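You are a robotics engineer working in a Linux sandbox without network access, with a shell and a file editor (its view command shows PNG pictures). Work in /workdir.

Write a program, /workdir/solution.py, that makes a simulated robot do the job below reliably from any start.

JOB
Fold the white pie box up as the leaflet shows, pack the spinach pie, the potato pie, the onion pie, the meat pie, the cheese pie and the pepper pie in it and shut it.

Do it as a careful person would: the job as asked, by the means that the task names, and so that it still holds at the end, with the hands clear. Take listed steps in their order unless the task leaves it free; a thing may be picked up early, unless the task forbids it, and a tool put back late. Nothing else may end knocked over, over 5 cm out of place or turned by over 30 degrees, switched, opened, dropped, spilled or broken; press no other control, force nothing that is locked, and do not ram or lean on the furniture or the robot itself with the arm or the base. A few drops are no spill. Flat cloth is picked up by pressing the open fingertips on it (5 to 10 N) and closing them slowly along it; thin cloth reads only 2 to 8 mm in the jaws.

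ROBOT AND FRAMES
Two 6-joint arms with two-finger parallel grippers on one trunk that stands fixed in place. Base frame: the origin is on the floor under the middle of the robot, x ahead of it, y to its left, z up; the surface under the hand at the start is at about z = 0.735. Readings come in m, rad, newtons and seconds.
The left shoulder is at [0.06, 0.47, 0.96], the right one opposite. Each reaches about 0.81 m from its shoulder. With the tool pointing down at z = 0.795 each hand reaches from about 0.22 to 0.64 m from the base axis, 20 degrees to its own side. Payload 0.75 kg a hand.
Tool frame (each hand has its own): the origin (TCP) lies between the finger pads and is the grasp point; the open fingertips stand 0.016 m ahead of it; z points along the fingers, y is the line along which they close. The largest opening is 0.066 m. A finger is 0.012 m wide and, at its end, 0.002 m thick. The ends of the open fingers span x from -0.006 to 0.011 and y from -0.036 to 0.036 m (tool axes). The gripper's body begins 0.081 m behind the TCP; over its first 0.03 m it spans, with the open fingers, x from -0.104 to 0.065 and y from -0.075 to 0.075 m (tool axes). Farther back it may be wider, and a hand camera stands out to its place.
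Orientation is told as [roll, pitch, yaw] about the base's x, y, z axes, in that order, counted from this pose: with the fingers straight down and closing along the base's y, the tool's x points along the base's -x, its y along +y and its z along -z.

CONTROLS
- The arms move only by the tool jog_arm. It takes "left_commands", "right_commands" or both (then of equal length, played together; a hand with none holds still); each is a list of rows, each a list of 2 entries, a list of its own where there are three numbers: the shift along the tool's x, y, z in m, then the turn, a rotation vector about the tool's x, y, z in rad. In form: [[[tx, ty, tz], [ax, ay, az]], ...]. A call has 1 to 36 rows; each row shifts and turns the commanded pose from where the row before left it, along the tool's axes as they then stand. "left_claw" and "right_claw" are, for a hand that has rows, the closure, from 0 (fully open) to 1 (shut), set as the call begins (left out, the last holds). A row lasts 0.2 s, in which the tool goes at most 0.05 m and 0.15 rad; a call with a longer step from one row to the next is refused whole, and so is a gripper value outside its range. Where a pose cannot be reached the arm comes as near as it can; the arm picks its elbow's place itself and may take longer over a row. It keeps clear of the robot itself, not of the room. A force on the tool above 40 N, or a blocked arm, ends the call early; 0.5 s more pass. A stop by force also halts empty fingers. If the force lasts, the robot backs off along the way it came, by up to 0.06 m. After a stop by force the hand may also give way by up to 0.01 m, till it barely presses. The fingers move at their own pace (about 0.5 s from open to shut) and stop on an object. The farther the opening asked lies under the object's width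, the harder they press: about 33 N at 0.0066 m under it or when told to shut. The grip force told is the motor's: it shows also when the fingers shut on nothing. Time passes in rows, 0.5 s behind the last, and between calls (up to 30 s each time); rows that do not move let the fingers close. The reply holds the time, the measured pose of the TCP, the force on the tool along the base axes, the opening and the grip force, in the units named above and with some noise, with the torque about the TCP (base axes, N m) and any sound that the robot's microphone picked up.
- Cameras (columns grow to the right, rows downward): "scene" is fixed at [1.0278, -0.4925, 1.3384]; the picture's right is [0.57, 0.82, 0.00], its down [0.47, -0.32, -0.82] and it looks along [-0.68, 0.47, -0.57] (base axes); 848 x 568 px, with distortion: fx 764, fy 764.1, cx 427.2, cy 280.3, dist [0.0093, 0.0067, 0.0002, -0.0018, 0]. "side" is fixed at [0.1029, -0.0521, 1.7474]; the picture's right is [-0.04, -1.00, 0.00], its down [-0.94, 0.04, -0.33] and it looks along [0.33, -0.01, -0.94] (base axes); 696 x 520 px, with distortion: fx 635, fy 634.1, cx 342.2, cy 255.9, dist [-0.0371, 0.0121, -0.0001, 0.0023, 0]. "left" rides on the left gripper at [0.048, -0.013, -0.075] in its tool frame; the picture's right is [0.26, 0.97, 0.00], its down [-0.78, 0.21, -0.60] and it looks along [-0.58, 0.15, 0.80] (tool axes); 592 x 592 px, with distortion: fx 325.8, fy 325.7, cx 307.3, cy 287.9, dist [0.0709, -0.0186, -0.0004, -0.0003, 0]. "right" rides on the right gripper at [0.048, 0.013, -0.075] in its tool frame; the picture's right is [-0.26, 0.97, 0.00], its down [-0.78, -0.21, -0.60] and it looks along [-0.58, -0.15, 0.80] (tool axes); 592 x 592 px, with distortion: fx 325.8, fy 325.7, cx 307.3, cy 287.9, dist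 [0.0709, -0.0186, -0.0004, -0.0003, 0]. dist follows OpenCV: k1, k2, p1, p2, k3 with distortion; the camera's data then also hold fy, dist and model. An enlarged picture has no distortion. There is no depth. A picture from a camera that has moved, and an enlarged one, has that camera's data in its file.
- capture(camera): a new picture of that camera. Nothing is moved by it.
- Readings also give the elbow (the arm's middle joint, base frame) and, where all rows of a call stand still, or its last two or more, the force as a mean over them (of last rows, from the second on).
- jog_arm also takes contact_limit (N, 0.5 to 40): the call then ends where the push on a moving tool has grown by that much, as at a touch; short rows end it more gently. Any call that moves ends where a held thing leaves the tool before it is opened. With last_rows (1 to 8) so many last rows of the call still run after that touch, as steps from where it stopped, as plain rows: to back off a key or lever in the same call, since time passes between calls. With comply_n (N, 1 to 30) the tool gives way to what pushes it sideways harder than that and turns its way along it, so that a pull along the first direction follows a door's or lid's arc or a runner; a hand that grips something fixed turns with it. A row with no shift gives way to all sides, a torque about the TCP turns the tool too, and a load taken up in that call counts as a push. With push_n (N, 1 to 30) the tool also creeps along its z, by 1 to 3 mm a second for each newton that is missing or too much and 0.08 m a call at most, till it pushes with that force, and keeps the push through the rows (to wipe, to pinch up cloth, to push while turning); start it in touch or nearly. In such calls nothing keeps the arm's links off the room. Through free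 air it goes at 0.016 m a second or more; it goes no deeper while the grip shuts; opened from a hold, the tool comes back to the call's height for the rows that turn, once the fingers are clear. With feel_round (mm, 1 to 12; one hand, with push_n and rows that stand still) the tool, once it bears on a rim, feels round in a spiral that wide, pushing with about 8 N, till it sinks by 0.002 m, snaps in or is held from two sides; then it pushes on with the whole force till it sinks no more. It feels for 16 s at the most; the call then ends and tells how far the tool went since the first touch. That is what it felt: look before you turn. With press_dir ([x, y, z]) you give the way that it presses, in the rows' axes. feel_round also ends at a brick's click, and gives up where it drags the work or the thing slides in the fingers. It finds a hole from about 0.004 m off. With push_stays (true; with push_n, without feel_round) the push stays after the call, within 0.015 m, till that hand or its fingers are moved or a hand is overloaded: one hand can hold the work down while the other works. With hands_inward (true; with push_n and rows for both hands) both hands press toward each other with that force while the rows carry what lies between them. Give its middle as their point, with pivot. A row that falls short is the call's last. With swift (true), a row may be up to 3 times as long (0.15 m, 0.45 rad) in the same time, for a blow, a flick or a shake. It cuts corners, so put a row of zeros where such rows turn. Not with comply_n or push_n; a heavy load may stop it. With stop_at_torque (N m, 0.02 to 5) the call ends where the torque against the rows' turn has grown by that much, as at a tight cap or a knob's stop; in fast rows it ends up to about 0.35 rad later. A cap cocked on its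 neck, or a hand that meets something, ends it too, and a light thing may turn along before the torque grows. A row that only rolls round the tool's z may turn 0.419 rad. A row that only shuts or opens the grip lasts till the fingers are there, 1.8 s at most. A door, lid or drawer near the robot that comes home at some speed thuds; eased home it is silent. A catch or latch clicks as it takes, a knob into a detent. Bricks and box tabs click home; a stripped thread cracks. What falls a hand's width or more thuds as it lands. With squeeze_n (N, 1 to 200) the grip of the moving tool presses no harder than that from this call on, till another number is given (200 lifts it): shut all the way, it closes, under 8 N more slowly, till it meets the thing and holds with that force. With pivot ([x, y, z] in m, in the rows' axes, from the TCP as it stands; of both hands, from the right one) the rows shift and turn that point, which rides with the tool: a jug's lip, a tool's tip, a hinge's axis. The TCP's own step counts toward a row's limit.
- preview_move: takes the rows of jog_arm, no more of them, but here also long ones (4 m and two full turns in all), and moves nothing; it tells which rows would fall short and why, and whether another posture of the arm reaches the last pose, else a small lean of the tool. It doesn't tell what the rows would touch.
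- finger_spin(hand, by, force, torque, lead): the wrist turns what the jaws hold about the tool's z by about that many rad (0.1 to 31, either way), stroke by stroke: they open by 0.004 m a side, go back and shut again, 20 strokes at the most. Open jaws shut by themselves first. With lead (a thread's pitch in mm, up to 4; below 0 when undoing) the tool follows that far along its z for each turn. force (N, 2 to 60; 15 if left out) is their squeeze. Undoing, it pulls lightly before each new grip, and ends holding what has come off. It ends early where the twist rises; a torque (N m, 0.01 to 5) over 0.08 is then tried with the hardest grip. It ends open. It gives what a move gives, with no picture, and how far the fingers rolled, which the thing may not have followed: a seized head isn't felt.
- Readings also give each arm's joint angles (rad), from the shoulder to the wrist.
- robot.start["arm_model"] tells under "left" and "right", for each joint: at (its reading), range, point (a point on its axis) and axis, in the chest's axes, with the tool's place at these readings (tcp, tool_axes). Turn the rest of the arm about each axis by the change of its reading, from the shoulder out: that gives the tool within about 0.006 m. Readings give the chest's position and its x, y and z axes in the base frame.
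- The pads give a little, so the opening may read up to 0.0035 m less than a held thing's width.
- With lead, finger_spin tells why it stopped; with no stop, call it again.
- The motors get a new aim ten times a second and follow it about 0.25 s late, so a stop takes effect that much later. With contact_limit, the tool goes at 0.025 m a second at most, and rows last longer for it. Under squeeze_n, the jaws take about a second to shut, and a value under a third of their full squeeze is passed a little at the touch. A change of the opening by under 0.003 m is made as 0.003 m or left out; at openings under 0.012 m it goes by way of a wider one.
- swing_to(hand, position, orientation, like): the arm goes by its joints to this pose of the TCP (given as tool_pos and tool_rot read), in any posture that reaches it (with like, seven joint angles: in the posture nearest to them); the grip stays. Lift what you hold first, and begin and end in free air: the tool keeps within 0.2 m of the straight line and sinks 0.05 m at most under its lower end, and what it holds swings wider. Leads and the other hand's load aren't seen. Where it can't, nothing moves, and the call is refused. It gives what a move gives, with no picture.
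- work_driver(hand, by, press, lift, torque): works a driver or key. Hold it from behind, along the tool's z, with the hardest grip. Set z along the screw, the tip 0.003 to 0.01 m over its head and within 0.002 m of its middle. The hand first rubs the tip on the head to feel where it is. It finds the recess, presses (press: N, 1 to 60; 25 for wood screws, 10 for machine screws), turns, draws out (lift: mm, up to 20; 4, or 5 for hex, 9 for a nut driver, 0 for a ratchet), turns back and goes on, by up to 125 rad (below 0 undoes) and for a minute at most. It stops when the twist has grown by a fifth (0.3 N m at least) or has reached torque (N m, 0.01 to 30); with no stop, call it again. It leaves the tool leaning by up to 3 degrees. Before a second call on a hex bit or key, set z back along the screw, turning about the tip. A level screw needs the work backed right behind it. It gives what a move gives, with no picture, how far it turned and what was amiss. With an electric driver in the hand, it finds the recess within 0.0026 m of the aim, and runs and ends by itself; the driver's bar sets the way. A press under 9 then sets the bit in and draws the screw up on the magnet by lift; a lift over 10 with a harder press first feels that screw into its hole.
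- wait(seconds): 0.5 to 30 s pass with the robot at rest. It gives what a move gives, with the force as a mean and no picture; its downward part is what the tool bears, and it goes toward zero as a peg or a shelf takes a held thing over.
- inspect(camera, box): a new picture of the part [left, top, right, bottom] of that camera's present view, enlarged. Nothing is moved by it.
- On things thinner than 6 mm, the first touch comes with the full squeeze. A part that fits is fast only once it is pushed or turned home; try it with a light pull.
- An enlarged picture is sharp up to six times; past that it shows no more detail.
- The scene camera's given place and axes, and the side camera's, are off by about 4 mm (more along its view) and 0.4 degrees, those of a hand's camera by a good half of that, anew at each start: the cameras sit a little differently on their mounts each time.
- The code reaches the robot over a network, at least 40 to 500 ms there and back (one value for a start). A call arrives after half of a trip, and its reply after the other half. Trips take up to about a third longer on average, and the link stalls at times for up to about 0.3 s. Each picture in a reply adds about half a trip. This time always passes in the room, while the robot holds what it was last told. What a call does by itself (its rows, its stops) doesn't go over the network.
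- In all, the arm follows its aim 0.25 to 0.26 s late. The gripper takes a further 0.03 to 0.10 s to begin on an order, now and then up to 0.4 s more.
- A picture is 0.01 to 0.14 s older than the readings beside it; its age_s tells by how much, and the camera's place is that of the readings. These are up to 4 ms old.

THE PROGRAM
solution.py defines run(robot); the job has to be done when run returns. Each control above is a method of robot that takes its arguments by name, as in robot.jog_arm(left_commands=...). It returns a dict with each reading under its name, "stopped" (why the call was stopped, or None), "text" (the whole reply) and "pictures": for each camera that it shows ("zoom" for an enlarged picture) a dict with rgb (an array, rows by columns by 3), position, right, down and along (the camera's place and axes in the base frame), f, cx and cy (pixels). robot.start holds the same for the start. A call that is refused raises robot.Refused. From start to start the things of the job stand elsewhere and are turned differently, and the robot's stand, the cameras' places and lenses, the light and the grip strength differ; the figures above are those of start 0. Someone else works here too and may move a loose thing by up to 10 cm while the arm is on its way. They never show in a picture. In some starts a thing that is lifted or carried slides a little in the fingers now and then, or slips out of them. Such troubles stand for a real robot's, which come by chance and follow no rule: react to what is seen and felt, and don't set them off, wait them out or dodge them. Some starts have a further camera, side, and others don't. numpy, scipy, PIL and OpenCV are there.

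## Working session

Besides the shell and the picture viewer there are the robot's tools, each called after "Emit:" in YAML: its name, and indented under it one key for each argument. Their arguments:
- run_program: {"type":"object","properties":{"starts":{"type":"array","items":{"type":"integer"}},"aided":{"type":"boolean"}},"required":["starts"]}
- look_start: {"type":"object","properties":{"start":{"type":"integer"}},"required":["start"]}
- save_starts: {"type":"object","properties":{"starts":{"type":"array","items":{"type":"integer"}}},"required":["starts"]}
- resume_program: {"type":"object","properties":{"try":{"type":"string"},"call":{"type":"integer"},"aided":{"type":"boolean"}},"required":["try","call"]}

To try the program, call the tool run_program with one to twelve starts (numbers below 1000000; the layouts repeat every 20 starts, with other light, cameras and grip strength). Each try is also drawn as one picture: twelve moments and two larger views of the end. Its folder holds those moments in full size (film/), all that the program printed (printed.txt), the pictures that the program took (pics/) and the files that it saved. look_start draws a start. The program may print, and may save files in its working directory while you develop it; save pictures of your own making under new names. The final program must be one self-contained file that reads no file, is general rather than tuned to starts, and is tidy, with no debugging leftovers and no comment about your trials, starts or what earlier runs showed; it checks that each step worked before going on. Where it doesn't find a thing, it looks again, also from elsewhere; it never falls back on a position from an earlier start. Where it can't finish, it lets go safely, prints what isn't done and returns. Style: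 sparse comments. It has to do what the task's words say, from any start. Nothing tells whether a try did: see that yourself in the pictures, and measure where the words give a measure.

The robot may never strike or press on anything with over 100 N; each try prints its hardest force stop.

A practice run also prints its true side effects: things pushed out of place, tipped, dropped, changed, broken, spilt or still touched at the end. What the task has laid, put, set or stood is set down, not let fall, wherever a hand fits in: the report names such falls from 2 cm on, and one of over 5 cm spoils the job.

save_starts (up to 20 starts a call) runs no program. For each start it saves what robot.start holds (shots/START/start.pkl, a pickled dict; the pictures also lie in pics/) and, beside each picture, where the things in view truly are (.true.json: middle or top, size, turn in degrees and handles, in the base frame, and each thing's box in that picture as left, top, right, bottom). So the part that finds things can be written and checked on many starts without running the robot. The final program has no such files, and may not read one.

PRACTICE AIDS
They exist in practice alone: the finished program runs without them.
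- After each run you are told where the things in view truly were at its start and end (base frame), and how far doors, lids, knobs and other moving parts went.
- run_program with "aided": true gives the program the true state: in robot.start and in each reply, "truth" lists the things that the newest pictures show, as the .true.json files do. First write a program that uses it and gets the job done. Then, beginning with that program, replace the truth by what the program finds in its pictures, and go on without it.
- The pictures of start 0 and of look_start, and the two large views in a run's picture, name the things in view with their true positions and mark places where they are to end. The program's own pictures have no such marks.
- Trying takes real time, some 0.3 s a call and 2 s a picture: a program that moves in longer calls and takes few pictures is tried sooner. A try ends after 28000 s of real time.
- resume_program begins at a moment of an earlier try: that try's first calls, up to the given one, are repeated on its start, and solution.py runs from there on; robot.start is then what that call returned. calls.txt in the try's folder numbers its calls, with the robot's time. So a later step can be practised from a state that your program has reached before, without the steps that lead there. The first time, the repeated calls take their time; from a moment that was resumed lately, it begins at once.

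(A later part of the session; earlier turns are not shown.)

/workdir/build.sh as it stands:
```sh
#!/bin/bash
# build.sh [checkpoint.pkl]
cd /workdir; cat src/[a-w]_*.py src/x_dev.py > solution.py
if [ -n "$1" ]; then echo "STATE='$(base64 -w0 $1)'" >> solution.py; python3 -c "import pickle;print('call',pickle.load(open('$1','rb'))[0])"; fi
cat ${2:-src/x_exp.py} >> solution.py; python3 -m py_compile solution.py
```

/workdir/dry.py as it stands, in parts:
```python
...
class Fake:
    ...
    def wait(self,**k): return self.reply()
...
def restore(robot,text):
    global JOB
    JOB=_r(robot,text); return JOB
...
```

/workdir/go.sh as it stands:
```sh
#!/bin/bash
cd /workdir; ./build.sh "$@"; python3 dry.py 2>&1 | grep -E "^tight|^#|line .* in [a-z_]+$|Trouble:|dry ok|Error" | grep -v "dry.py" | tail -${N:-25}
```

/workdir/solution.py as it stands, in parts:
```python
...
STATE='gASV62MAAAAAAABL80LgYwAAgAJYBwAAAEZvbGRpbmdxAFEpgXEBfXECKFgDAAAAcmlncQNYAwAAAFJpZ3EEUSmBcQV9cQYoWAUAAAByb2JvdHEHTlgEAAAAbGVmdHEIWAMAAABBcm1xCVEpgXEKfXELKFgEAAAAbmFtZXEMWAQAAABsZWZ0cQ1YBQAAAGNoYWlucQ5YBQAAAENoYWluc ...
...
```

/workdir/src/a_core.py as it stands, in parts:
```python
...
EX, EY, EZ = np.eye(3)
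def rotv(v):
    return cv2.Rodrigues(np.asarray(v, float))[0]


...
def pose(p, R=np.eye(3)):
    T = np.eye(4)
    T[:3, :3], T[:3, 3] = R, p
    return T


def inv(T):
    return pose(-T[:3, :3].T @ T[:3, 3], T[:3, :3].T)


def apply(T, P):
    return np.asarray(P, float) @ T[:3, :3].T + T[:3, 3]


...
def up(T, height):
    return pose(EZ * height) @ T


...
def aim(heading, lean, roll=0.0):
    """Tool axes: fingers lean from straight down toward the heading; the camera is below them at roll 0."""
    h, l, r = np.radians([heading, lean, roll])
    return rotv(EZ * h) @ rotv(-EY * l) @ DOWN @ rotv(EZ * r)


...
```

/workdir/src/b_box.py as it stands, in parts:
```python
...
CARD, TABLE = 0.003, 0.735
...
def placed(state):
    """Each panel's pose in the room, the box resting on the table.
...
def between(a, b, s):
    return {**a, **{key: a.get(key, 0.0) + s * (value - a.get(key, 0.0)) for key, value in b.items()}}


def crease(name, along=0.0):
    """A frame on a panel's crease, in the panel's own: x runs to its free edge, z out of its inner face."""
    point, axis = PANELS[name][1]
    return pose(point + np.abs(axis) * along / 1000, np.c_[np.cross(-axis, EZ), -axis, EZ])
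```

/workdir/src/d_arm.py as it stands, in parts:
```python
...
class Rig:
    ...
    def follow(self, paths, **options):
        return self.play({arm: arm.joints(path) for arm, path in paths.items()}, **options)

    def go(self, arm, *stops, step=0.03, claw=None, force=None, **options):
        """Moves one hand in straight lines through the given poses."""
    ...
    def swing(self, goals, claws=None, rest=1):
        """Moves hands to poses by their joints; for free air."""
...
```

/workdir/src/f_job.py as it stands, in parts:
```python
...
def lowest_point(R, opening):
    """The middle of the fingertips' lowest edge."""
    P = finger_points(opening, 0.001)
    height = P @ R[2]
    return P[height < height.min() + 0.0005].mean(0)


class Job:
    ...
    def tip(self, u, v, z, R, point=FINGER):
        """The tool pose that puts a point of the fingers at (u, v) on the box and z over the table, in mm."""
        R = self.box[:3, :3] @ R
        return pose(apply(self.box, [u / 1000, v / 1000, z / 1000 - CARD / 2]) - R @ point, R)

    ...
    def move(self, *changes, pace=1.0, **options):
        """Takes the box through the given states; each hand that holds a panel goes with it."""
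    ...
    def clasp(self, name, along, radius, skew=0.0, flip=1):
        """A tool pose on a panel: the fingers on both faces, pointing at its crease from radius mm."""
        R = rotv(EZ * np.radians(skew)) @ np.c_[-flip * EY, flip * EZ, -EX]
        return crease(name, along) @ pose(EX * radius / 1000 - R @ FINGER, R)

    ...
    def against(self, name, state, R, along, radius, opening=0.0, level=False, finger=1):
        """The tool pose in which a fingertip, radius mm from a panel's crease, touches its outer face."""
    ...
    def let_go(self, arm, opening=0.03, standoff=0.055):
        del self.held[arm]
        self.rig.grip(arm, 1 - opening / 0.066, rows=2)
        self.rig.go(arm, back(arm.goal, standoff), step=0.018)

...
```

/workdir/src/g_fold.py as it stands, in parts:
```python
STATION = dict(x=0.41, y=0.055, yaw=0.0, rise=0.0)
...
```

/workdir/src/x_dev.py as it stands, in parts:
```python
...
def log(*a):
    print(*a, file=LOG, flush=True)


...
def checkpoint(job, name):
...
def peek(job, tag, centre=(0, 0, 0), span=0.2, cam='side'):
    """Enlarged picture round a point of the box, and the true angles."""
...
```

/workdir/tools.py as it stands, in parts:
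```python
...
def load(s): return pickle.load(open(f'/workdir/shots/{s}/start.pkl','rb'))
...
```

```bash
cd /workdir && ls pics | head -50; ls runs | tail -5; tail -30 runs/063_start13/log.txt | cut -c1-250; cat show.py clear.py
```

```text
m0.png
m1.png
059_start13
060_start13
061_start13
062_start13
063_start13
look 247 take ('wing', -1) x=394.0 y=-12.0 yaw=-3.2 lip=56 front=90 top=74 inner=104 ear-=90 heel+=99 wing+=59 wing-=57 heel-=91 ear+=90 side+=89 side-=89 0
take ('wing', -1) 0.002
@ 250 taken top=74 inner=104 front=90 ear+=90 side-=89 wing-=81 lip=56 x=400.0 y=-12.0 yaw=-4.0 z 1 tilt 0
@ 252 bent top=74 inner=104 front=90 ear+=90 wing-=140 lip=56 x=393.0 y=-4.0 yaw=-2.1 z 1 tilt 0
@ 254 fork top=74 inner=104 front=90 ear+=90 wing-=151 lip=56 x=393.0 y=-4.0 yaw=-2.1 z 1 tilt 0
@ 256 flat top=74 inner=104 front=90 ear+=90 side-=89 wing-=108 lip=56 x=405.0 y=-10.0 yaw=-3.2 z 1 tilt 0
@ 259 off top=74 inner=104 front=90 ear+=90 side-=89 wing-=78 lip=56 x=409.0 y=-10.0 yaw=-4.8 z 0 tilt 0
look 262 take ('wing', 1) x=409.0 y=-10.0 yaw=-4.8 lip=56 front=90 top=74 inner=104 ear-=90 heel+=99 wing+=59 wing-=78 heel-=91 ear+=90 side+=89 side-=89 0
take ('wing', 1) 0.0017
@ 265 taken top=74 inner=104 front=90 side-=89 heel+=99 lip=56 wing+=84 x=409.0 y=-9.0 yaw=-4.3 z 1 tilt 0
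@ 267 bent top=74 inner=104 front=90 heel+=99 lip=56 wing+=137 x=396.0 y=-10.0 yaw=-5.9 z 2 tilt 1
@ 269 fork top=74 inner=104 front=90 heel+=99 lip=56 wing+=114 x=391.0 y=-9.0 yaw=-4.8 z 1 tilt 0
@ 271 flat top=74 inner=104 front=90 heel+=99 lip=56 wing+=74 x=382.0 y=-9.0 yaw=-2.9 z 1 tilt 0
@ 274 off top=74 inner=104 front=90 side-=89 side+=89 heel+=99 wing+=69 x=381.0 y=-9.0 yaw=-2.9 z 0 tilt 0
look 277 take lip x=381.0 y=-9.0 yaw=-2.9 lip=56 front=90 top=74 inner=104 ear-=90 heel+=99 wing+=69 wing-=78 heel-=91 ear+=90 side+=89 side-=89 0
take lip 0.002
@ 280 taken top=74 inner=104 front=90 side-=89 wing-=78 lip=84 wing+=69 x=380.0 y=-12.0 yaw=-2.9 z 1 tilt 0
@ 282 bent top=74 inner=104 front=90 side-=89 wing-=78 lip=140 wing+=69 x=386.0 y=-4.0 yaw=-2.9 z 1 tilt 0
@ 284 fork top=74 inner=104 front=90 side-=89 wing-=78 lip=155 wing+=69 x=386.0 y=-5.0 yaw=-2.9 z 0 tilt 0
@ 286 flat top=74 inner=104 front=90 side-=89 wing-=78 lip=172 wing+=69 x=385.0 y=-11.0 yaw=-2.9 z 1 tilt 0
@ 289 off top=74 inner=104 front=90 side-=89 wing-=78 lip=101 wing+=69 x=385.0 y=-18.0 yaw=-2.1 z 0 tilt 0
look 290 flaps x=385.0 y=-18.0 yaw=-2.1 lip=101 front=90 top=74 inner=104 ear-=90 heel+=99 wing+=69 wing-=78 heel-=91 ear+=90 side+=89 side-=89 0
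CHECKPOINT i 290
import sys,glob; sys.path.insert(0,'/workdir')
from tools import *
d=sorted(glob.glob('/workdir/runs/*'))[-1] if len(sys.argv)<2 or sys.argv[1]=='-' else sorted(glob.glob(f'/workdir/runs/{sys.argv[1]}*'))[-1]
fs=sorted(glob.glob(d+'/peek_*.jpg')); print(d,len(fs))
if len(sys.argv)>2: fs=eval('fs['+sys.argv[2]+']')
cols=int(sys.argv[3]) if len(sys.argv)>3 else (3 if len(fs)<=9 else 4)
if fs: montage([Image.open(f) for f in fs],cols,'/workdir/pics/m0.png',w=min(1200//cols,400))
# clearance model for planning (dev only)
import numpy as np
def boxpts(x,y,z,n=4):
    g=np.array(np.meshgrid(np.linspace(*x,n),np.linspace(*y,n),np.linspace(*z,n))).reshape(3,-1).T
    return g/1000
BODY=[((-35,30),(-75,75),(-125,-81)),((30,65),(-32,32),(-125,-68)),((-104,-30),(-25,25),(-160,-85)),((-35,35),(-35,35),(-235,-125))]
BODYP=np.vstack([boxpts(*b,5) for b in BODY])
def fingerpts(o,t0=0):
    P=[]
    for s in(-1,1):
        for t in np.r_[np.arange(t0,30,4),np.arange(30,98,10)]:
            w=min(t,60)
            for x in (-1.6-.357*w,3,7.9+.2*w):
                for y in (o*500+.096*min(t,40),o*500+2+.44*min(t,75)): P.append((x,s*y,16-t))
    return np.array(P)/1000
def dbox(P,b):
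    lo,hi=np.array(b).T/1000
    d=np.maximum(lo-P,P-hi); return np.linalg.norm(np.maximum(d,0),axis=1)+np.minimum(d.max(1),0)
def armpts(G,a,q,o):
    T=a.true(q); pts=a.chain.frames(q+a.offset)[1]
    w=G['apply'](T,[0,0,-.2]); e=pts[2]
    return T,G['apply'](T,BODYP),G['apply'](T,fingerpts(o)),np.linspace(w,e,7)
PLAT=((-300,190),(-700,700),(780,833)); TAB=((210,900),(-900,470),(700,735)); TRAY=((280,700),(-400,-150),(730,765))
def stand(P): return np.where((P[:,1]<.40)&(P[:,1]>-.17),(0.575+0.45*(P[:,2]-.735)-P[:,0])*.9,1)
def check(G,job,qs,ops,st):
    out={}; D={a:armpts(G,a,qs[a],ops[a]) for a in job.rig.arms}
    for a,(T,B,F,L) in D.items():
        n=a.name[0]; A=np.vstack([B,F])
        out[n+'plat']=min(dbox(A,PLAT).min(),dbox(L,PLAT).min()-.035); out[n+'tab']=dbox(B,TAB).min(); d=dbox(F,TAB).min(); out[n+'FINGERTABLE']=d if d<.002 else 1
        out[n+'tray']=dbox(A,TRAY).min(); out[n+'stand']=min(stand(A).min(),stand(L).min()-.035)
        q=qs[a]; out[n+'sing']=abs(q[4])/10-.015; out[n+'lim']=min((q-a.chain.range[:,0]).min(),(a.chain.range[:,1]-q).min())/4
        if st is None: continue
        fr=G['placed'](st); P=np.vstack([G['apply'](fr[k],np.c_[e[0][::2],np.zeros(len(e[0][::2]))]) for k,e in G['EDGES'].items()])
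        Q=G['apply'](G['inv'](T),P); out[n+'box']=min(dbox(Q,b).min() for b in BODY)
    (T1,B1,F1,L1),(T2,B2,F2,L2)=D.values()
    d=1
    for (T,_,_,_),(_,B,F,L) in ((D[job.left],D[job.right]),(D[job.right],D[job.left])):
        I=G['inv'](T)
        for b in BODY: d=min(d,dbox(G['apply'](I,np.vstack([B,F])),b).min(),dbox(G['apply'](I,L),b).min()-.035)
    out['hands']=min(d,np.linalg.norm(F1[:,None]-F2[None],axis=2).min(),np.linalg.norm(L1[:,None]-L2[None],axis=2).min()-.07)
    return out
```

View /workdir/pics/m0.png

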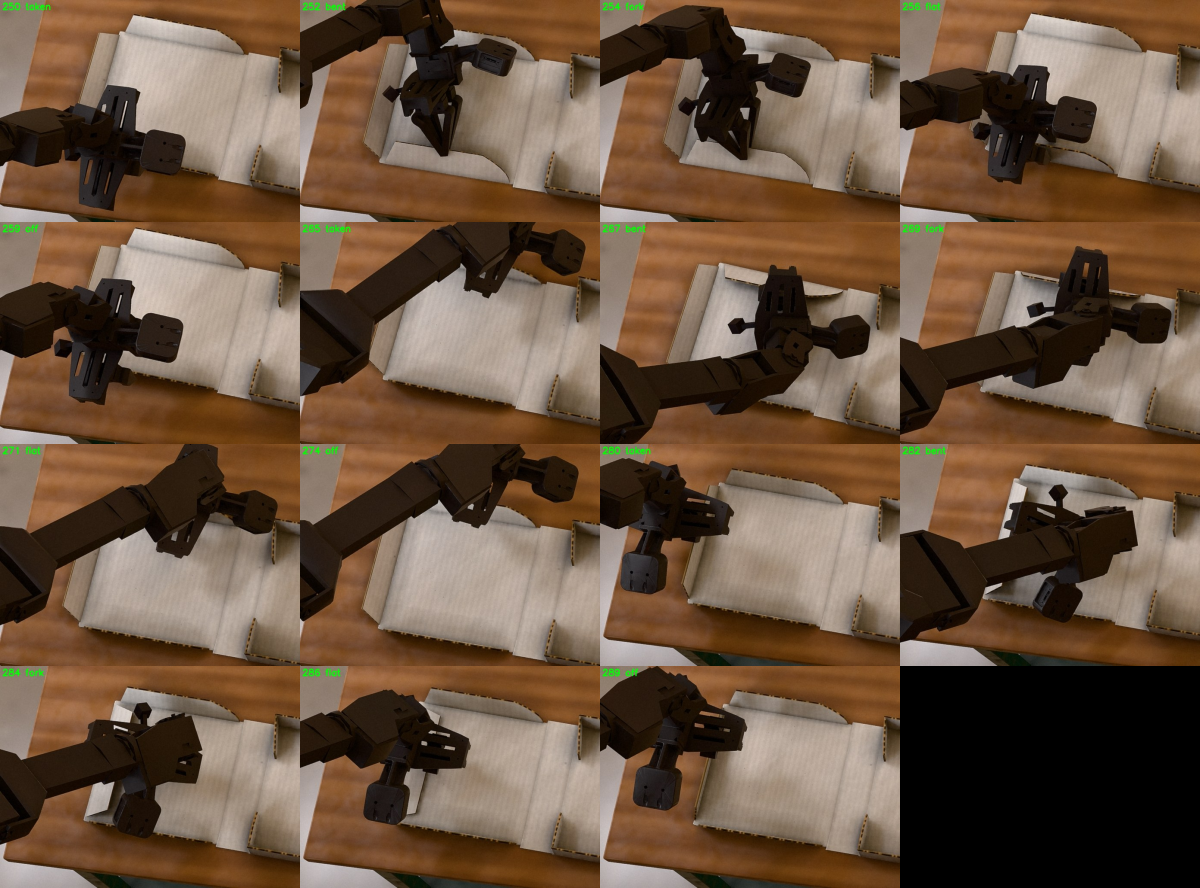

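```bash
cd /workdir && cp src/x_exp.py src/x_fork.py && cat > src/x_exp.py <<'EOF'


def flatten_flap(self, name, along, skew, flip, anchor=35):
    rig, arm = self.rig, self.left

    def stand(opening, tilt):
        R = (placed({**self.state, name: 90 + tilt})[name] @ self.clasp(name, along, 20, skew, flip))[:3, :3]
        spot = apply(placed(self.state)['lid'] @ crease(name, along), [-anchor / 1000, 0, CARD / 2])
        return pose(spot - R @ lowest_point(R, opening / 1000), R)
    rig.swing({arm: up(stand(66, 15), 0.06)}, claws={arm: 0})
    self.look(arm, 'flap')
    rig.go(arm, up(stand(66, 15), 0.04), up(stand(66, 15), 0.008), step=0.012)
    rig.go(arm, stand(66, 15), step=0.004, free=False)
    inward = -(placed(self.state)['lid'] @ crease(name, along))[:3, 0]
    rig.follow({arm: [arm.goal] * 2}, forces={arm: -16 * EZ})
    peek(self, 'on', (0, 250, 0), 0.2)
    for opening, tilt in ((56, 22), (46, 30), (37, 36), (29, 38), (21, 36), (14, 24)):
        rig.go(arm, stand(opening, tilt), step=0.008, claw=1 - opening / 66, force=3 * inward - 18 * EZ)
        peek(self, f'w{opening}', (0, 250, 0), 0.2)
    rig.robot.wait(seconds=4)
    for opening, tilt, force in ((28, 30, 12), (44, 24, 6)):
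        rig.go(arm, stand(opening, tilt), step=0.008, claw=1 - opening / 66, force=-force * EZ)
    rig.go(arm, up(arm.goal, 0.06), free=False)
    self.state[name] = 100
    peek(self, 'off', (0, 250, 0), 0.2)


def experiment(robot):
    job = self = restore(robot, STATE); job.__class__ = Folding; rig = job.rig
    right, left = self.right, self.left
    self.let_go(right, 0.04, 0.06)
    flatten_flap(self, ('wing', -1), 240, -15, F1)
    rig.swing({left: self.tip(0, 260, 110, aim(-90, 8))})
    flatten_flap(self, ('wing', 1), 235, -18, F2)
    rig.swing({left: self.tip(0, 260, 110, aim(-90, 8))})
    flatten_flap(self, 'lip', 0, 0, F3)
    self.look(left, 'flaps')
    checkpoint(job, 'i')
F1,F2,F3=1,-1,1
EOF
./go.sh runs/061_start13/ck_h.pkl
```

```text
call 243
tight flatten_flap:1144 experiment:1158 {'lFINGERTABLE': 2}
dry ok 43 calls 183 rows
```

Emit:
resume_program:
  try: "061_start13"
  call: 243
  aided: true

```text
start 13: the program ran to its end; ended at 514 s after 74 calls; force stops 0; side effects: none; picture: runs/064_start13/film.png
truly, at the start (base frame, m): white pie box middle [0.437, 0.024, 0.736], turned -1.0 degrees; spinach pie middle [0.407, -0.229, 0.75], turned -99.0 degrees; white pie box inside top [0.437, 0.026, 0.738], turned -1.0 degrees; potato pie middle [0.487, -0.234, 0.75], turned -90.0 degrees; onion pie middle [0.567, -0.239, 0.75], turned -81.0 degrees; meat pie middle [0.406, -0.31, 0.75], turned -99.0 degrees; cheese pie middle [0.486, -0.314, 0.75], turned -90.0 degrees; pepper pie middle [0.566, -0.319, 0.75], turned -81.0 degrees; pierced wind cover middle [0.432, -0.455, 0.77], turned -90.0 degrees; baking tray middle [0.488, -0.274, 0.739], turned -93.0 degrees; bowl grommet middle [0.337, -0.45,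 0.755], turned -90.0 degrees; brass shaft sleeve middle [0.332, -0.53, 0.775], turned -90.0 degrees; clay pipe bowl middle [0.412, -0.555, 0.772], turned -90.0 degrees; white pie box inner wall middle [0.433, -0.143, 0.736], turned to 0.0 degrees (shut 90.0, open 0.0); white pie box left side middle [0.323, 0.027, 0.736], turned to 0.0 degrees (shut 90.0, open 0.0); white pie box wall top middle [0.433, -0.119, 0.736], turned to 0.0 degrees (shut 90.0, open 0.0)
truly, at the end (base frame, m): white pie box middle [0.394, -0.026, 0.737], turned -2.0 degrees; spinach pie middle [0.407, -0.229, 0.75], turned -99.0 degrees; white pie box inside top [0.394, -0.025, 0.738], turned -2.0 degrees; potato pie middle [0.487, -0.234, 0.75], turned -90.0 degrees; onion pie middle [0.567, -0.239, 0.75], turned -81.0 degrees; meat pie middle [0.406, -0.31, 0.75], turned -99.0 degrees; cheese pie middle [0.486, -0.314, 0.75], turned -90.0 degrees; pepper pie middle [0.566, -0.319, 0.75], turned -81.0 degrees; white pie box lid flap middle [0.404, 0.3, 0.753], turned to 77.2 degrees (shut 90.0, open 0.0); white pie box wall top middle [0.391, -0.12, 0.78], turned to 74.1 degrees (shut 90.0, open 0.0); white pie box inner wall middle [0.391, -0.116, 0.76], turned to 104.5 degrees (shut 90.0, open 0.0); white pie box front wall middle [0.391, -0.123, 0.758], turned to 89.6 degrees (shut 90.0, open 0.0); white pie box left front ear middle [0.326, -0.118, 0.759], turned to 89.6 degrees (shut 90.0, open 0.0); white pie box lid middle [0.401, 0.205, 0.736], turned to 0.0 degrees (shut 90.0, open 0.0); white pie box left side middle [0.302, -0.024, 0.758], turned to 88.6 degrees (shut 90.0, open 0.0); white pie box left lid wing middle [0.314, 0.21, 0.753], turned to 92.5 degrees (shut 90.0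, open 0.0)
truly, parts that move: white pie box inner wall turns from 90 (shut) to 0 (open) degrees: 0 at the start, 0 to 104.9 on the way, 104.5 at the end; white pie box left side turns from 90 (shut) to 0 (open) degrees: 0 at the start, 0 to 88.6 on the way, 88.6 at the end; white pie box wall top turns from 90 (shut) to 0 (open) degrees: 0 at the start, 0 to 75.4 on the way, 74.1 at the end; white pie box front wall turns from 90 (shut) to 0 (open) degrees: 89.7 at the start, 89.6 to 89.7 on the way, 89.6 at the end; white pie box right front ear turns from 90 (shut) to 0 (open) degrees: 89.6 at the start, 89.6 to 89.6 on the way, 89.6 at the end; white pie box right side turns from 90 (shut) to 0 (open) degrees: 88.6 at the start, 88.6 to 88.6 on the way, 88.6 at the end; white pie box left back ear turns from 90 (shut) to 0 (open) degrees: 91 at the start, 91 to 91 on the way, 91 at the end; white pie box right back ear turns from 90 (shut) to 0 (open) degrees: 98.7 at the start, 98.6 to 98.7 on the way, 98.6 at the end
```

```bash
cd /workdir && grep -v "^look" runs/064_start13/log.txt | sed -E 's/(top|inner|front|ear.|side.|heel.)=[0-9]+ ?//g' | cut -c1-150; python3 show.py - "0:16"
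```

```text
@ 251 on wing-=57 lip=56 x=394.0 y=-12.0 yaw=-3.2 z 1 tilt 0
@ 253 w56 wing-=70 lip=56 x=392.0 y=-11.0 yaw=-2.9 z 1 tilt 0
@ 255 w46 wing-=89 lip=56 x=392.0 y=-11.0 yaw=-2.9 z 1 tilt 0
@ 257 w37 wing-=107 lip=56 x=392.0 y=-11.0 yaw=-2.9 z 1 tilt 0
@ 259 w29 wing-=120 lip=56 x=392.0 y=-11.0 yaw=-2.9 z 1 tilt 0
@ 261 w21 wing-=138 lip=56 x=394.0 y=-11.0 yaw=-2.9 z 1 tilt 0
@ 263 w14 wing-=158 lip=56 x=394.0 y=-11.0 yaw=-2.9 z 1 tilt 0
@ 268 off wing-=92 lip=56 x=396.0 y=-12.0 yaw=-3.2 z 1 tilt 0
@ 275 on lip=56 wing+=59 x=396.0 y=-12.0 yaw=-3.2 z 1 tilt 0
@ 277 w56 lip=56 wing+=73 x=397.0 y=-12.0 yaw=-3.7 z 1 tilt 0
@ 279 w46 lip=56 wing+=88 x=396.0 y=-13.0 yaw=-2.9 z 1 tilt 0
@ 281 w37 lip=56 wing+=104 x=395.0 y=-13.0 yaw=-2.9 z 1 tilt 0
@ 283 w29 lip=56 wing+=117 x=395.0 y=-13.0 yaw=-2.9 z 1 tilt 0
@ 285 w21 lip=56 wing+=132 x=392.0 y=-13.0 yaw=-2.9 z 1 tilt 0
@ 287 w14 lip=56 wing+=159 x=391.0 y=-12.0 yaw=-2.9 z 1 tilt 0
@ 292 off lip=56 wing+=92 x=391.0 y=-12.0 yaw=-2.1 z 1 tilt 0
@ 299 on wing-=92 lip=56 wing+=92 x=391.0 y=-12.0 yaw=-2.1 z 0 tilt 0
@ 301 w56 wing-=92 lip=69 wing+=92 x=391.0 y=-9.0 yaw=-2.1 z 0 tilt 0
@ 303 w46 wing-=92 lip=84 wing+=92 x=390.0 y=-12.0 yaw=-2.1 z 0 tilt 0
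@ 305 w37 wing-=92 lip=97 wing+=92 x=391.0 y=-16.0 yaw=-2.1 z -1 tilt 0
@ 307 w29 wing-=92 lip=111 wing+=92 x=391.0 y=-17.0 yaw=-2.1 z -1 tilt 0
@ 309 w21 wing-=92 lip=118 wing+=92 x=392.0 y=-22.0 yaw=-1.9 z 0 tilt 0
@ 311 w14 wing-=92 lip=137 wing+=92 x=392.0 y=-22.0 yaw=-1.9 z 0 tilt 0
@ 316 off wing-=92 lip=77 wing+=92 x=394.0 y=-26.0 yaw=-1.9 z 0 tilt 0
CHECKPOINT i 317
/workdir/runs/064_start13 24
```

View /workdir/pics/m0.png

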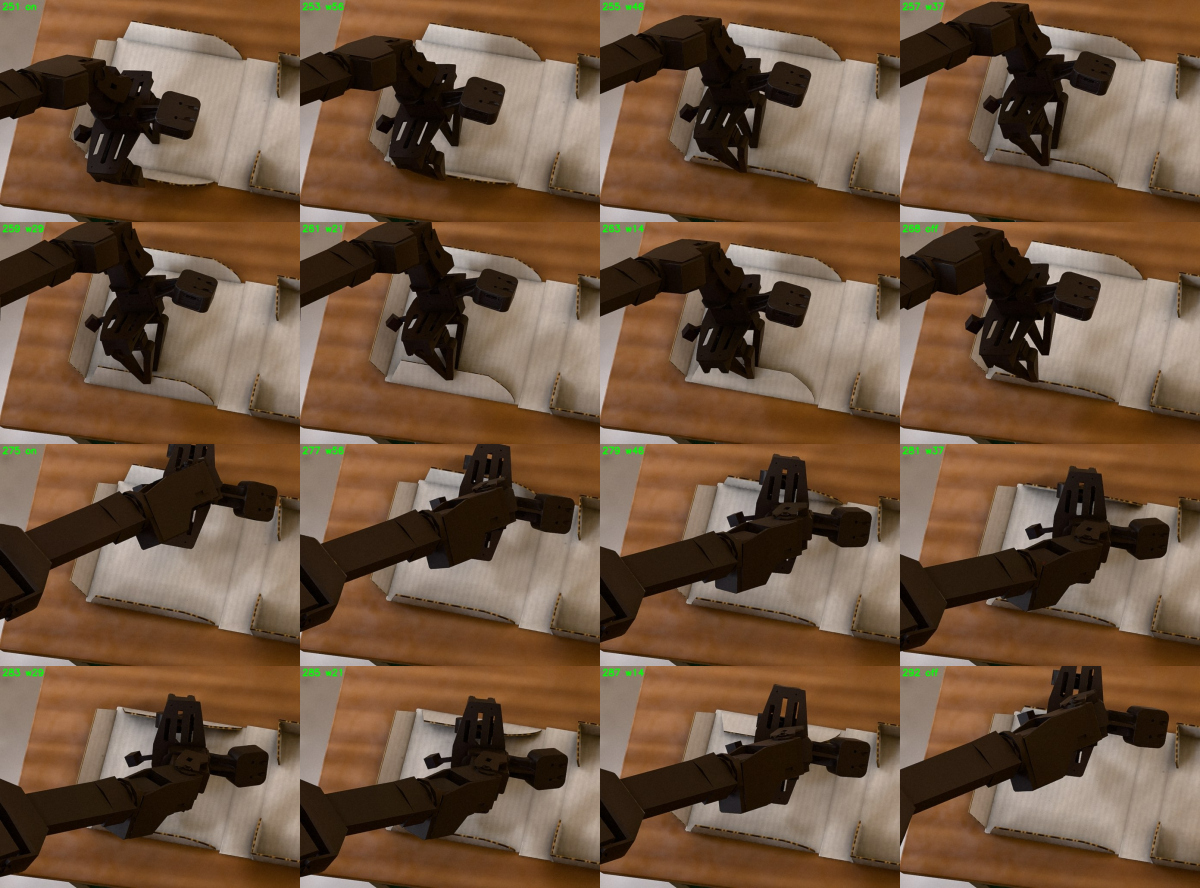

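```bash
cd /workdir
cat > src/x_exp.py <<'EOF'


def flatten_flap(self, name, along, skew, flip):
    rig, arm = self.rig, self.left

    def stand(opening, tilt):
        anchor = min(42, 57.5 - 35 * np.cos(np.radians(self.state[name])))
        R = (placed({**self.state, name: 90 + tilt})[name] @ self.clasp(name, along, 20, skew, flip))[:3, :3]
        spot = apply(placed(self.state)['lid'] @ crease(name, along), [-anchor / 1000, 0, CARD / 2])
        return pose(spot - R @ lowest_point(R, opening / 1000), R)
    rig.swing({arm: up(stand(66, 15), 0.06)}, claws={arm: 0})
    self.look(arm, 'flap')
    rig.go(arm, up(stand(66, 15), 0.04), up(stand(66, 15), 0.008), step=0.012)
    rig.go(arm, stand(66, 15), step=0.004, free=False)
    inward = -(placed(self.state)['lid'] @ crease(name, along))[:3, 0]
    rig.follow({arm: [arm.goal] * 2}, forces={arm: -20 * EZ})
    for opening, tilt in ((55, 22), (45, 30), (35, 35), (25, 33), (16, 24), (16, 10)):
        rig.go(arm, stand(opening, tilt), step=0.008, claw=1 - opening / 66, force=3 * inward - 22 * EZ)
        if opening in (35, 16):
            peek(self, f'w{opening}', (0, 250, 0), 0.2)
    rig.robot.wait(seconds=4)
    for opening, tilt, force in ((28, 30, 12), (44, 24, 6)):
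        rig.go(arm, stand(opening, tilt), step=0.008, claw=1 - opening / 66, force=-force * EZ)
    rig.go(arm, up(arm.goal, 0.06), free=False)
    self.state[name] = 100
    peek(self, 'off', (0, 250, 0), 0.2)


def behind(self, state, radius, lean, opening=0.04):
    return self.against('lid', state, rotv(EZ * np.radians(state['yaw'])) @ aim(-90, lean), 0, radius, opening, finger=0)


def push_lid(self, start, stops, count=6):
    paths = {self.left: [], **{arm: [] for arm in self.held}}
    for change, radius, lean in stops:
        for s in np.linspace(0, 1, count + 1)[1:]:
            state = between(self.state, change, s)
            paths[self.left].append(behind(self, state, *(np.array(start) * (1 - s) + s * np.array([radius, lean]))))
            for arm, (panel, local) in self.held.items():
                paths[arm].append(placed(state)[panel] @ local)
        self.state, start = state, (radius, lean)
    self.rig.follow(paths, free=False)


def raise_lid(self):
    rig, left, right = self.rig, self.left, self.right
    self.held[right] = ('front', inv(placed(self.state)['front']) @ right.goal)
    rig.swing({left: self.tip(0, 400, 170, aim(-90, 45))}, claws={left: 0.4})
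    self.move({**STATION, 'pitch': -16, 'y': 0.0, 'back': -2, 'lid': -1})
    under = up(behind(self, self.state, 160, 80), -0.015)
    rig.swing({left: pose(EY * 0.06) @ under})
    rig.go(left, under)
    peek(self, 'under', (0, 200, 50), 0.25)
    push_lid(self, (160, 80), [(dict(pitch=0, back=22, lid=18), 155, 85), (dict(back=48, lid=37), 110, 80)])
    peek(self, 'T85', (0, 100, 50), 0.25)
    push_lid(self, (110, 80), [(dict(back=72, lid=35), 50, 62), (dict(back=92, lid=28), 25, 55)])
    peek(self, 'up', (0, 100, 50), 0.25)
    rig.robot.wait(seconds=4)
    push_lid(self, (25, 55), [(dict(back=72, lid=25), 50, 70), (dict(back=45, lid=15), 100, 85)], 4)
    rig.go(left, pose(EY * 0.1) @ left.goal)
    peek(self, 'off', (0, 100, 50), 0.25)
    self.let_go(right, 0.04, 0.06)


def experiment(robot):
    job = self = restore(robot, STATE); job.__class__ = Folding; rig = job.rig
    right, left = self.right, self.left
    flatten_flap(self, ('wing', -1), 240, -15, F1)
    rig.swing({left: self.tip(0, 260, 110, aim(-90, 8))})
    flatten_flap(self, ('wing', 1), 235, -18, F2)
    rig.swing({left: self.tip(0, 260, 110, aim(-90, 8))})
    flatten_flap(self, 'lip', 0, 0, F3)
    self.look(left, 'flaps')
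    checkpoint(job, 'i')
    raise_lid(self)
    self.look(right, 'raised')
    checkpoint(job, 'j')
F1,F2,F3=1,-1,1
EOF
./go.sh runs/061_start13/ck_h.pkl
```

```text
call 243
tight flatten_flap:1145 experiment:1194 {'lFINGERTABLE': 2}
tight push_lid:1164 raise_lid:1181 {'lbox': -25}
dry ok 51 calls 284 rows
```

Emit:
resume_program:
  try: "061_start13"
  call: 243
  aided: true

```text
start 13: the program ran to its end; ended at 450 s after 16 calls; force stops 1, the hardest at 52 N; side effects: pie box front is still touched; pie box inner is still touched; pie box left dust is still touched; picture: runs/065_start13/film.png
truly, at the start (base frame, m): white pie box middle [0.437, 0.024, 0.736], turned -1.0 degrees; spinach pie middle [0.407, -0.229, 0.75], turned -99.0 degrees; white pie box inside top [0.437, 0.026, 0.738], turned -1.0 degrees; potato pie middle [0.487, -0.234, 0.75], turned -90.0 degrees; onion pie middle [0.567, -0.239, 0.75], turned -81.0 degrees; meat pie middle [0.406, -0.31, 0.75], turned -99.0 degrees; cheese pie middle [0.486, -0.314, 0.75], turned -90.0 degrees; pepper pie middle [0.566, -0.319, 0.75], turned -81.0 degrees; pierced wind cover middle [0.432, -0.455, 0.77], turned -90.0 degrees; baking tray middle [0.488, -0.274, 0.739], turned -93.0 degrees; bowl grommet middle [0.337, -0.45, 0.755], turned -90.0 degrees; brass shaft sleeve middle [0.332, -0.53, 0.775], turned -90.0 degrees; clay pipe bowl middle [0.412, -0.555, 0.772], turned -90.0 degrees; white pie box inner wall middle [0.433, -0.143, 0.736], turned to 0.0 degrees (shut 90.0, open 0.0); white pie box left side middle [0.323, 0.027, 0.736], turned to 0.0 degrees (shut 90.0, open 0.0); white pie box wall top middle [0.433, -0.119, 0.736], turned to 0.0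 degrees (shut 90.0, open 0.0)
truly, at the end (base frame, m): white pie box middle [0.394, -0.012, 0.737], turned -4.0 degrees; spinach pie middle [0.407, -0.229, 0.75], turned -99.0 degrees; white pie box inside top [0.394, -0.01, 0.738], turned -4.0 degrees; potato pie middle [0.487, -0.234, 0.75], turned -90.0 degrees; onion pie middle [0.567, -0.239, 0.75], turned -81.0 degrees; meat pie middle [0.406, -0.31, 0.75], turned -99.0 degrees; cheese pie middle [0.486, -0.314, 0.75], turned -90.0 degrees; pepper pie middle [0.566, -0.319, 0.75], turned -81.0 degrees; white pie box left lid wing middle [0.337, 0.226, 0.744], turned to 153.2 degrees (shut 90.0, open 0.0); white pie box wall top middle [0.388, -0.105, 0.78], turned to 75.4 degrees (shut 90.0, open 0.0); white pie box inner wall middle [0.389, -0.102, 0.76], turned to 105.0 degrees (shut 90.0, open 0.0); white pie box front wall middle [0.388, -0.109, 0.758], turned to 89.8 degrees (shut 90.0, open 0.0); white pie box left front ear middle [0.324, -0.101, 0.759], turned to 89.6 degrees (shut 90.0, open 0.0); white pie box lid middle [0.409, 0.219, 0.736], turned to 0.1 degrees (shut 90.0, open 0.0); white pie box right front ear middle [0.453, -0.109, 0.759], turned to 89.6 degrees (shut 90.0, open 0.0); white pie box lid flap middle [0.415, 0.319, 0.751], turned to 56.0 degrees (shut 90.0, open 0.0)
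truly, parts that move: white pie box inner wall turns from 90 (shut) to 0 (open) degrees: 0 at the start, 0 to 105 on the way, 105 at the end; white pie box left side turns from 90 (shut) to 0 (open) degrees: 0 at the start, 0 to 88.6 on the way, 88.6 at the end; white pie box wall top turns from 90 (shut) to 0 (open) degrees: 0 at the start, 0 to 75.4 on the way, 75.4 at the end; white pie box front wall turns from 90 (shut) to 0 (open) degrees: 89.7 at the start, 89.7 to 89.8 on the way, 89.8 at the end; white pie box right front ear turns from 90 (shut) to 0 (open) degrees: 89.6 at the start, 89.6 to 89.6 on the way, 89.6 at the end; white pie box right side turns from 90 (shut) to 0 (open) degrees: 88.6 at the start, 88.6 to 88.6 on the way, 88.6 at the end; white pie box left back ear turns from 90 (shut) to 0 (open) degrees: 91 at the start, 91 to 91 on the way, 91 at the end; white pie box right back ear turns from 90 (shut) to 0 (open) degrees: 98.7 at the start, 98.7 to 98.7 on the way, 98.7 at the end
EXC
```

```bash
cd /workdir && cat runs/065_start13/log.txt | sed -E 's/(inner|front|ear.|side.|heel.)=[0-9]+ ?//g' | cut -c1-150; python3 show.py - "-9:"
```

```text
look 245 flap x=393.0 y=-12.0 yaw=-3.2 lip=56 top=75 wing+=59 wing-=57 0
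@ 252 w35 top=75 wing-=113 lip=56 x=392.0 y=-11.0 yaw=-2.9 z 1 tilt 0
@ 255 w16 top=75 wing-=162 lip=56 x=392.0 y=-11.0 yaw=-2.9 z 1 tilt 0
@ 257 w16 top=75 wing-=170 lip=56 x=392.0 y=-11.0 yaw=-2.9 z 1 tilt 0
stopped: stopped in row 2 (left hand): the force on the tool passed its limit at 52 N (the readings are from after the stop); the
Traceback (most recent call last):
  File "solution.py", line 1022, in run
    experiment(robot)
    ~~~~~~~~~~^^^^^^^
  File "solution.py", line 1190, in experiment
    flatten_flap(self, ('wing', -1), 240, -15, F1)
    ~~~~~~~~~~~~^^^^^^^^^^^^^^^^^^^^^^^^^^^^^^^^^^
  File "solution.py", line 1145, in flatten_flap
    rig.go(arm, stand(opening, tilt), step=0.008, claw=1 - opening / 66, force=-force * EZ)
    ~~~~~~^^^^^^^^^^^^^^^^^^^^^^^^^^^^^^^^^^^^^^^^^^^^^^^^^^^^^^^^^^^^^^^^^^^^^^^^^^^^^^^^^
  File "solution.py", line 543, in go
    return self.follow({arm: path}, claws=None if claw is None else {arm: claw},
           ~~~~~~~~~~~^^^^^^^^^^^^^^^^^^^^^^^^^^^^^^^^^^^^^^^^^^^^^^^^^^^^^^^^^^
  File "solution.py", line 535, in follow
    return self.play({arm: arm.joints(path) for arm, path in paths.items()}, **options)
           ~~~~~~~~~^^^^^^^^^^^^^^^^^^^^^^^^^^^^^^^^^^^^^^^^^^^^^^^^^^^^^^^^^^^^^^^^^^^
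  File "solution.py", line 523, in play
    raise Trouble('a hand ran into something')
<run_path>.Trouble: a hand ran into something

/workdir/runs/065_start13 3
```

View /workdir/pics/m0.png

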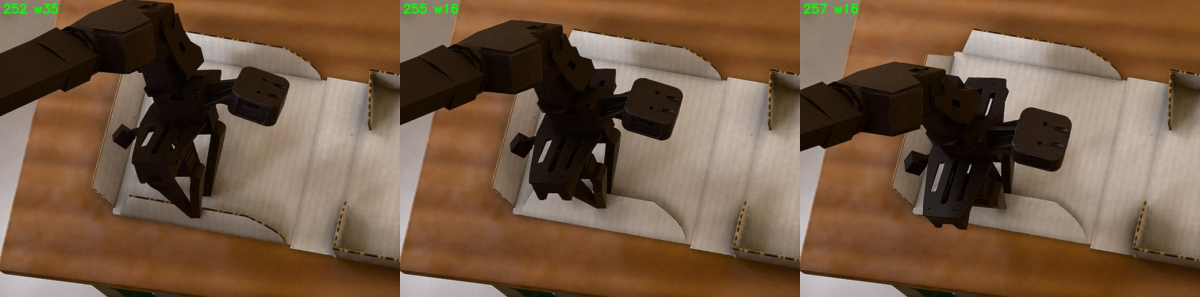

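```bash
cd /workdir && python3 -c "
import pickle,numpy as np
np.set_printoptions(suppress=True,precision=0)
for r in ('064','065'):
  T=pickle.load(open(f'runs/{r}_start13/trace.pkl','rb'))
  print(r,[(t[0],t[5][:3].round().astype(int).tolist()) for t in T if t[1]=='left' and (abs(t[5][2])>10)])
"; grep -n "^25[5-9]" runs/065_start13/calls.txt | cut -c1-200
```

```text
064 [(250, [4, -3, 18]), (252, [-10, 1, 18]), (254, [-13, 4, 22]), (256, [-16, 5, 25]), (258, [-16, 7, 26]), (260, [-5, 2, 31]), (262, [-3, 1, 31]), (265, [-5, 2, 17]), (266, [6, -2, 14]), (274, [3, -2, 18]), (276, [14, -6, 22]), (278, [14, -8, 18]), (280, [14, -6, 16]), (282, [13, -6, 17]), (284, [6, 0, 19]), (286, [-1, 3, 18]), (289, [-4, -2, 21]), (290, [-9, 6, 11]), (298, [2, -1, 17]), (300, [-5, 10, 17]), (302, [-6, 12, 20]), (304, [-9, 13, 22]), (306, [-10, 15, 22]), (308, [-1, 6, 25]), (310, [2, 5, 25]), (313, [-3, 6, 13]), (314, [5, -3, 13])]
065 [(248, [2, -1, 23]), (249, [-13, 1, 23]), (250, [-17, 4, 28]), (251, [-20, 5, 30]), (253, [-5, 0, 33]), (254, [-7, 0, 34]), (256, [-4, -1, 33])]
255:255 443.1 s inspect
256:256 444.8 s jog_arm
257:257 444.9 s inspect
258:258 449.6 s wait
259:259 450.4 s jog_arm
```

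```bash
cd /workdir && python3 - <<'EOF'
s=open('src/x_exp.py').read()
s=s.replace("forces={arm: -20 * EZ}","forces={arm: -16 * EZ}").replace("3 * inward - 22 * EZ","2 * inward - (18 if tilt > 24 else 15) * EZ")
s=s.replace("""    for opening, tilt, force in ((28, 30, 12), (44, 24, 6)):
        rig.go(arm, stand(opening, tilt), step=0.008, claw=1 - opening / 66, force=-force * EZ)
    rig.go(arm, up(arm.goal, 0.06), free=False)
""","""    rig.go(arm, arm.goal, force=-5 * EZ)
    rig.go(arm, up(stand(50, 10), 0.01), up(stand(50, 10), 0.06), claw=1 - 50 / 66, free=False)
""")
open('src/x_exp.py','w').write(s)
EOF
./go.sh runs/061_start13/ck_h.pkl
```

```text
call 243
tight push_lid:1163 raise_lid:1180 {'lbox': -25}
dry ok 48 calls 258 rows
```

Emit:
resume_program:
  try: "061_start13"
  call: 243
  aided: true

```text
start 13: the program ran to its end; ended at 536 s after 73 calls; force stops 0; side effects: none; picture: runs/066_start13/film.png
truly, at the start (base frame, m): white pie box middle [0.437, 0.024, 0.736], turned -1.0 degrees; spinach pie middle [0.407, -0.229, 0.75], turned -99.0 degrees; white pie box inside top [0.437, 0.026, 0.738], turned -1.0 degrees; potato pie middle [0.487, -0.234, 0.75], turned -90.0 degrees; onion pie middle [0.567, -0.239, 0.75], turned -81.0 degrees; meat pie middle [0.406, -0.31, 0.75], turned -99.0 degrees; cheese pie middle [0.486, -0.314, 0.75], turned -90.0 degrees; pepper pie middle [0.566, -0.319, 0.75], turned -81.0 degrees; pierced wind cover middle [0.432, -0.455, 0.77], turned -90.0 degrees; baking tray middle [0.488, -0.274, 0.739], turned -93.0 degrees; bowl grommet middle [0.337, -0.45, 0.755], turned -90.0 degrees; brass shaft sleeve middle [0.332, -0.53, 0.775], turned -90.0 degrees; clay pipe bowl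 middle [0.412, -0.555, 0.772], turned -90.0 degrees; white pie box inner wall middle [0.433, -0.143, 0.736], turned to 0.0 degrees (shut 90.0, open 0.0); white pie box left side middle [0.323, 0.027, 0.736], turned to 0.0 degrees (shut 90.0, open 0.0); white pie box wall top middle [0.433, -0.119, 0.736], turned to 0.0 degrees (shut 90.0, open 0.0)
truly, at the end (base frame, m): white pie box middle [0.407, -0.003, 0.736], turned 0.0 degrees; spinach pie middle [0.407, -0.229, 0.75], turned -99.0 degrees; white pie box inside top [0.407, -0.001, 0.738], turned 0.0 degrees; potato pie middle [0.487, -0.234, 0.75], turned -90.0 degrees; onion pie middle [0.567, -0.239, 0.75], turned -81.0 degrees; meat pie middle [0.406, -0.31, 0.75], turned -99.0 degrees; cheese pie middle [0.486, -0.314, 0.75], turned -90.0 degrees; pepper pie middle [0.566, -0.319, 0.75], turned -81.0 degrees; white pie box inner wall middle [0.407, -0.105, 0.783], turned to 68.9 degrees (shut 90.0, open 0.0); white pie box lid flap middle [0.409, 0.248, 0.899], turned to 96.7 degrees (shut 90.0, open 0.0); white pie box wall top middle [0.407, -0.125, 0.774], turned to 44.4 degrees (shut 90.0, open 0.0); white pie box front wall middle [0.407, -0.113, 0.754], turned to 52.3 degrees (shut 90.0, open 0.0); white pie box left front ear middle [0.339, -0.098, 0.761], turned to 85.1 degrees (shut 90.0, open 0.0); white pie box lid middle [0.408, 0.195, 0.825], turned to 5.8 degrees (shut 90.0, open 0.0); white pie box right front ear middle [0.474, -0.1, 0.761], turned to 82.1 degrees (shut 90.0, open 0.0); white pie box left side middle [0.313, -0.002, 0.758], turned to 82.2 degrees (shut 90.0, open 0.0)
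truly, parts that move: white pie box inner wall turns from 90 (shut) to 0 (open) degrees: 0 at the start, 0 to 107 on the way, 68.9 at the end; white pie box left side turns from 90 (shut) to 0 (open) degrees: 0 at the start, 0 to 88.6 on the way, 82.2 at the end; white pie box wall top turns from 90 (shut) to 0 (open) degrees: 0 at the start, 0 to 75.4 on the way, 44.4 at the end; white pie box front wall turns from 90 (shut) to 0 (open) degrees: 89.7 at the start, 52.3 to 90.5 on the way, 52.3 at the end; white pie box right front ear turns from 90 (shut) to 0 (open) degrees: 89.6 at the start, 82.1 to 89.6 on the way, 82.1 at the end; white pie box right side turns from 90 (shut) to 0 (open) degrees: 88.6 at the start, 88.6 to 88.6 on the way, 88.6 at the end; white pie box left back ear turns from 90 (shut) to 0 (open) degrees: 91 at the start, 91 to 98.5 on the way, 98.5 at the end; white pie box right back ear turns from 90 (shut) to 0 (open) degrees: 98.7 at the start, 98.6 to 99.5 on the way, 99.5 at the end
```

```bash
cd /workdir && cat > lg.sh <<'EOF'
#!/bin/bash
# lg.sh 'regex of keys to drop' slice
cd /workdir; grep -v '^    \|^  File' $(ls -d runs/* | tail -1)/log.txt | sed -E "s/($1)=[0-9-]+ ?//g" | cut -c1-170 | tail -n ${N:-70}; python3 show.py - "${2:-:}" $3
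EOF
chmod +x lg.sh; ./lg.sh 'inner|front|ear.|side.|heel.' -9:
```

```text
look 245 flap x=393.0 y=-12.0 yaw=-3.2 lip=56 top=75 wing+=59 wing-=57 0
@ 252 w35 top=75 wing-=106 lip=56 x=394.0 y=-11.0 yaw=-3.2 z 1 tilt 0
@ 255 w16 top=75 wing-=151 lip=56 x=394.0 y=-12.0 yaw=-3.7 z 1 tilt 0
@ 257 w16 top=75 wing-=163 lip=56 x=394.0 y=-12.0 yaw=-3.7 z 1 tilt 0
@ 261 off top=75 wing-=96 x=398.0 y=-14.0 yaw=-5.1 z 1 tilt 0
look 264 flap x=398.0 y=-14.0 yaw=-4.8 lip=56 top=75 wing+=59 wing-=96 0
@ 271 w35 top=75 lip=56 wing+=106 x=396.0 y=-13.0 yaw=-4.0 z 1 tilt 0
@ 274 w16 top=75 lip=56 wing+=150 x=395.0 y=-13.0 yaw=-3.2 z 1 tilt 0
@ 276 w16 top=75 lip=56 wing+=166 x=395.0 y=-13.0 yaw=-3.2 z 1 tilt 0
@ 280 off top=75 lip=56 wing+=98 x=393.0 y=-12.0 yaw=-2.1 z 1 tilt 0
look 283 flap x=393.0 y=-12.0 yaw=-2.1 lip=56 top=75 wing+=98 wing-=96 0
@ 290 w35 top=75 wing-=96 lip=105 wing+=98 x=393.0 y=-12.0 yaw=-2.1 z 0 tilt 0
@ 293 w16 top=75 wing-=96 lip=153 wing+=98 x=393.0 y=-12.0 yaw=-2.1 z 0 tilt 0
@ 295 w16 top=75 wing-=96 lip=163 wing+=98 x=393.0 y=-12.0 yaw=-2.1 z 0 tilt 0
@ 299 off top=75 wing-=96 lip=97 wing+=98 x=394.0 y=-14.0 yaw=-2.9 z -1 tilt 0
look 300 flaps x=394.0 y=-14.0 yaw=-2.9 lip=97 top=75 wing+=98 wing-=96 0
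CHECKPOINT i 300
@ 305 under top=75 wing-=96 lip=97 wing+=98 x=407.0 y=3.0 yaw=0.0 z -1 tilt 15
@ 307 T85 top=74 wing-=96 lid=12 lip=97 wing+=98 x=409.0 y=3.0 yaw=-0.3 z 2 tilt 1
@ 309 up top=73 lid=18 wing+=98 back=91 x=409.0 y=2.0 yaw=0.0 z 1 tilt 0
@ 313 off top=73 wing-=96 lid=6 lip=97 x=410.0 y=2.0 yaw=-0.3 z 0 tilt 0
look 316 raised x=407.0 y=-3.0 yaw=-0.3 lip=97 back=91 lid=6 top=44 wing+=98 wing-=96 0
CHECKPOINT j 316
/workdir/runs/066_start13 16
```

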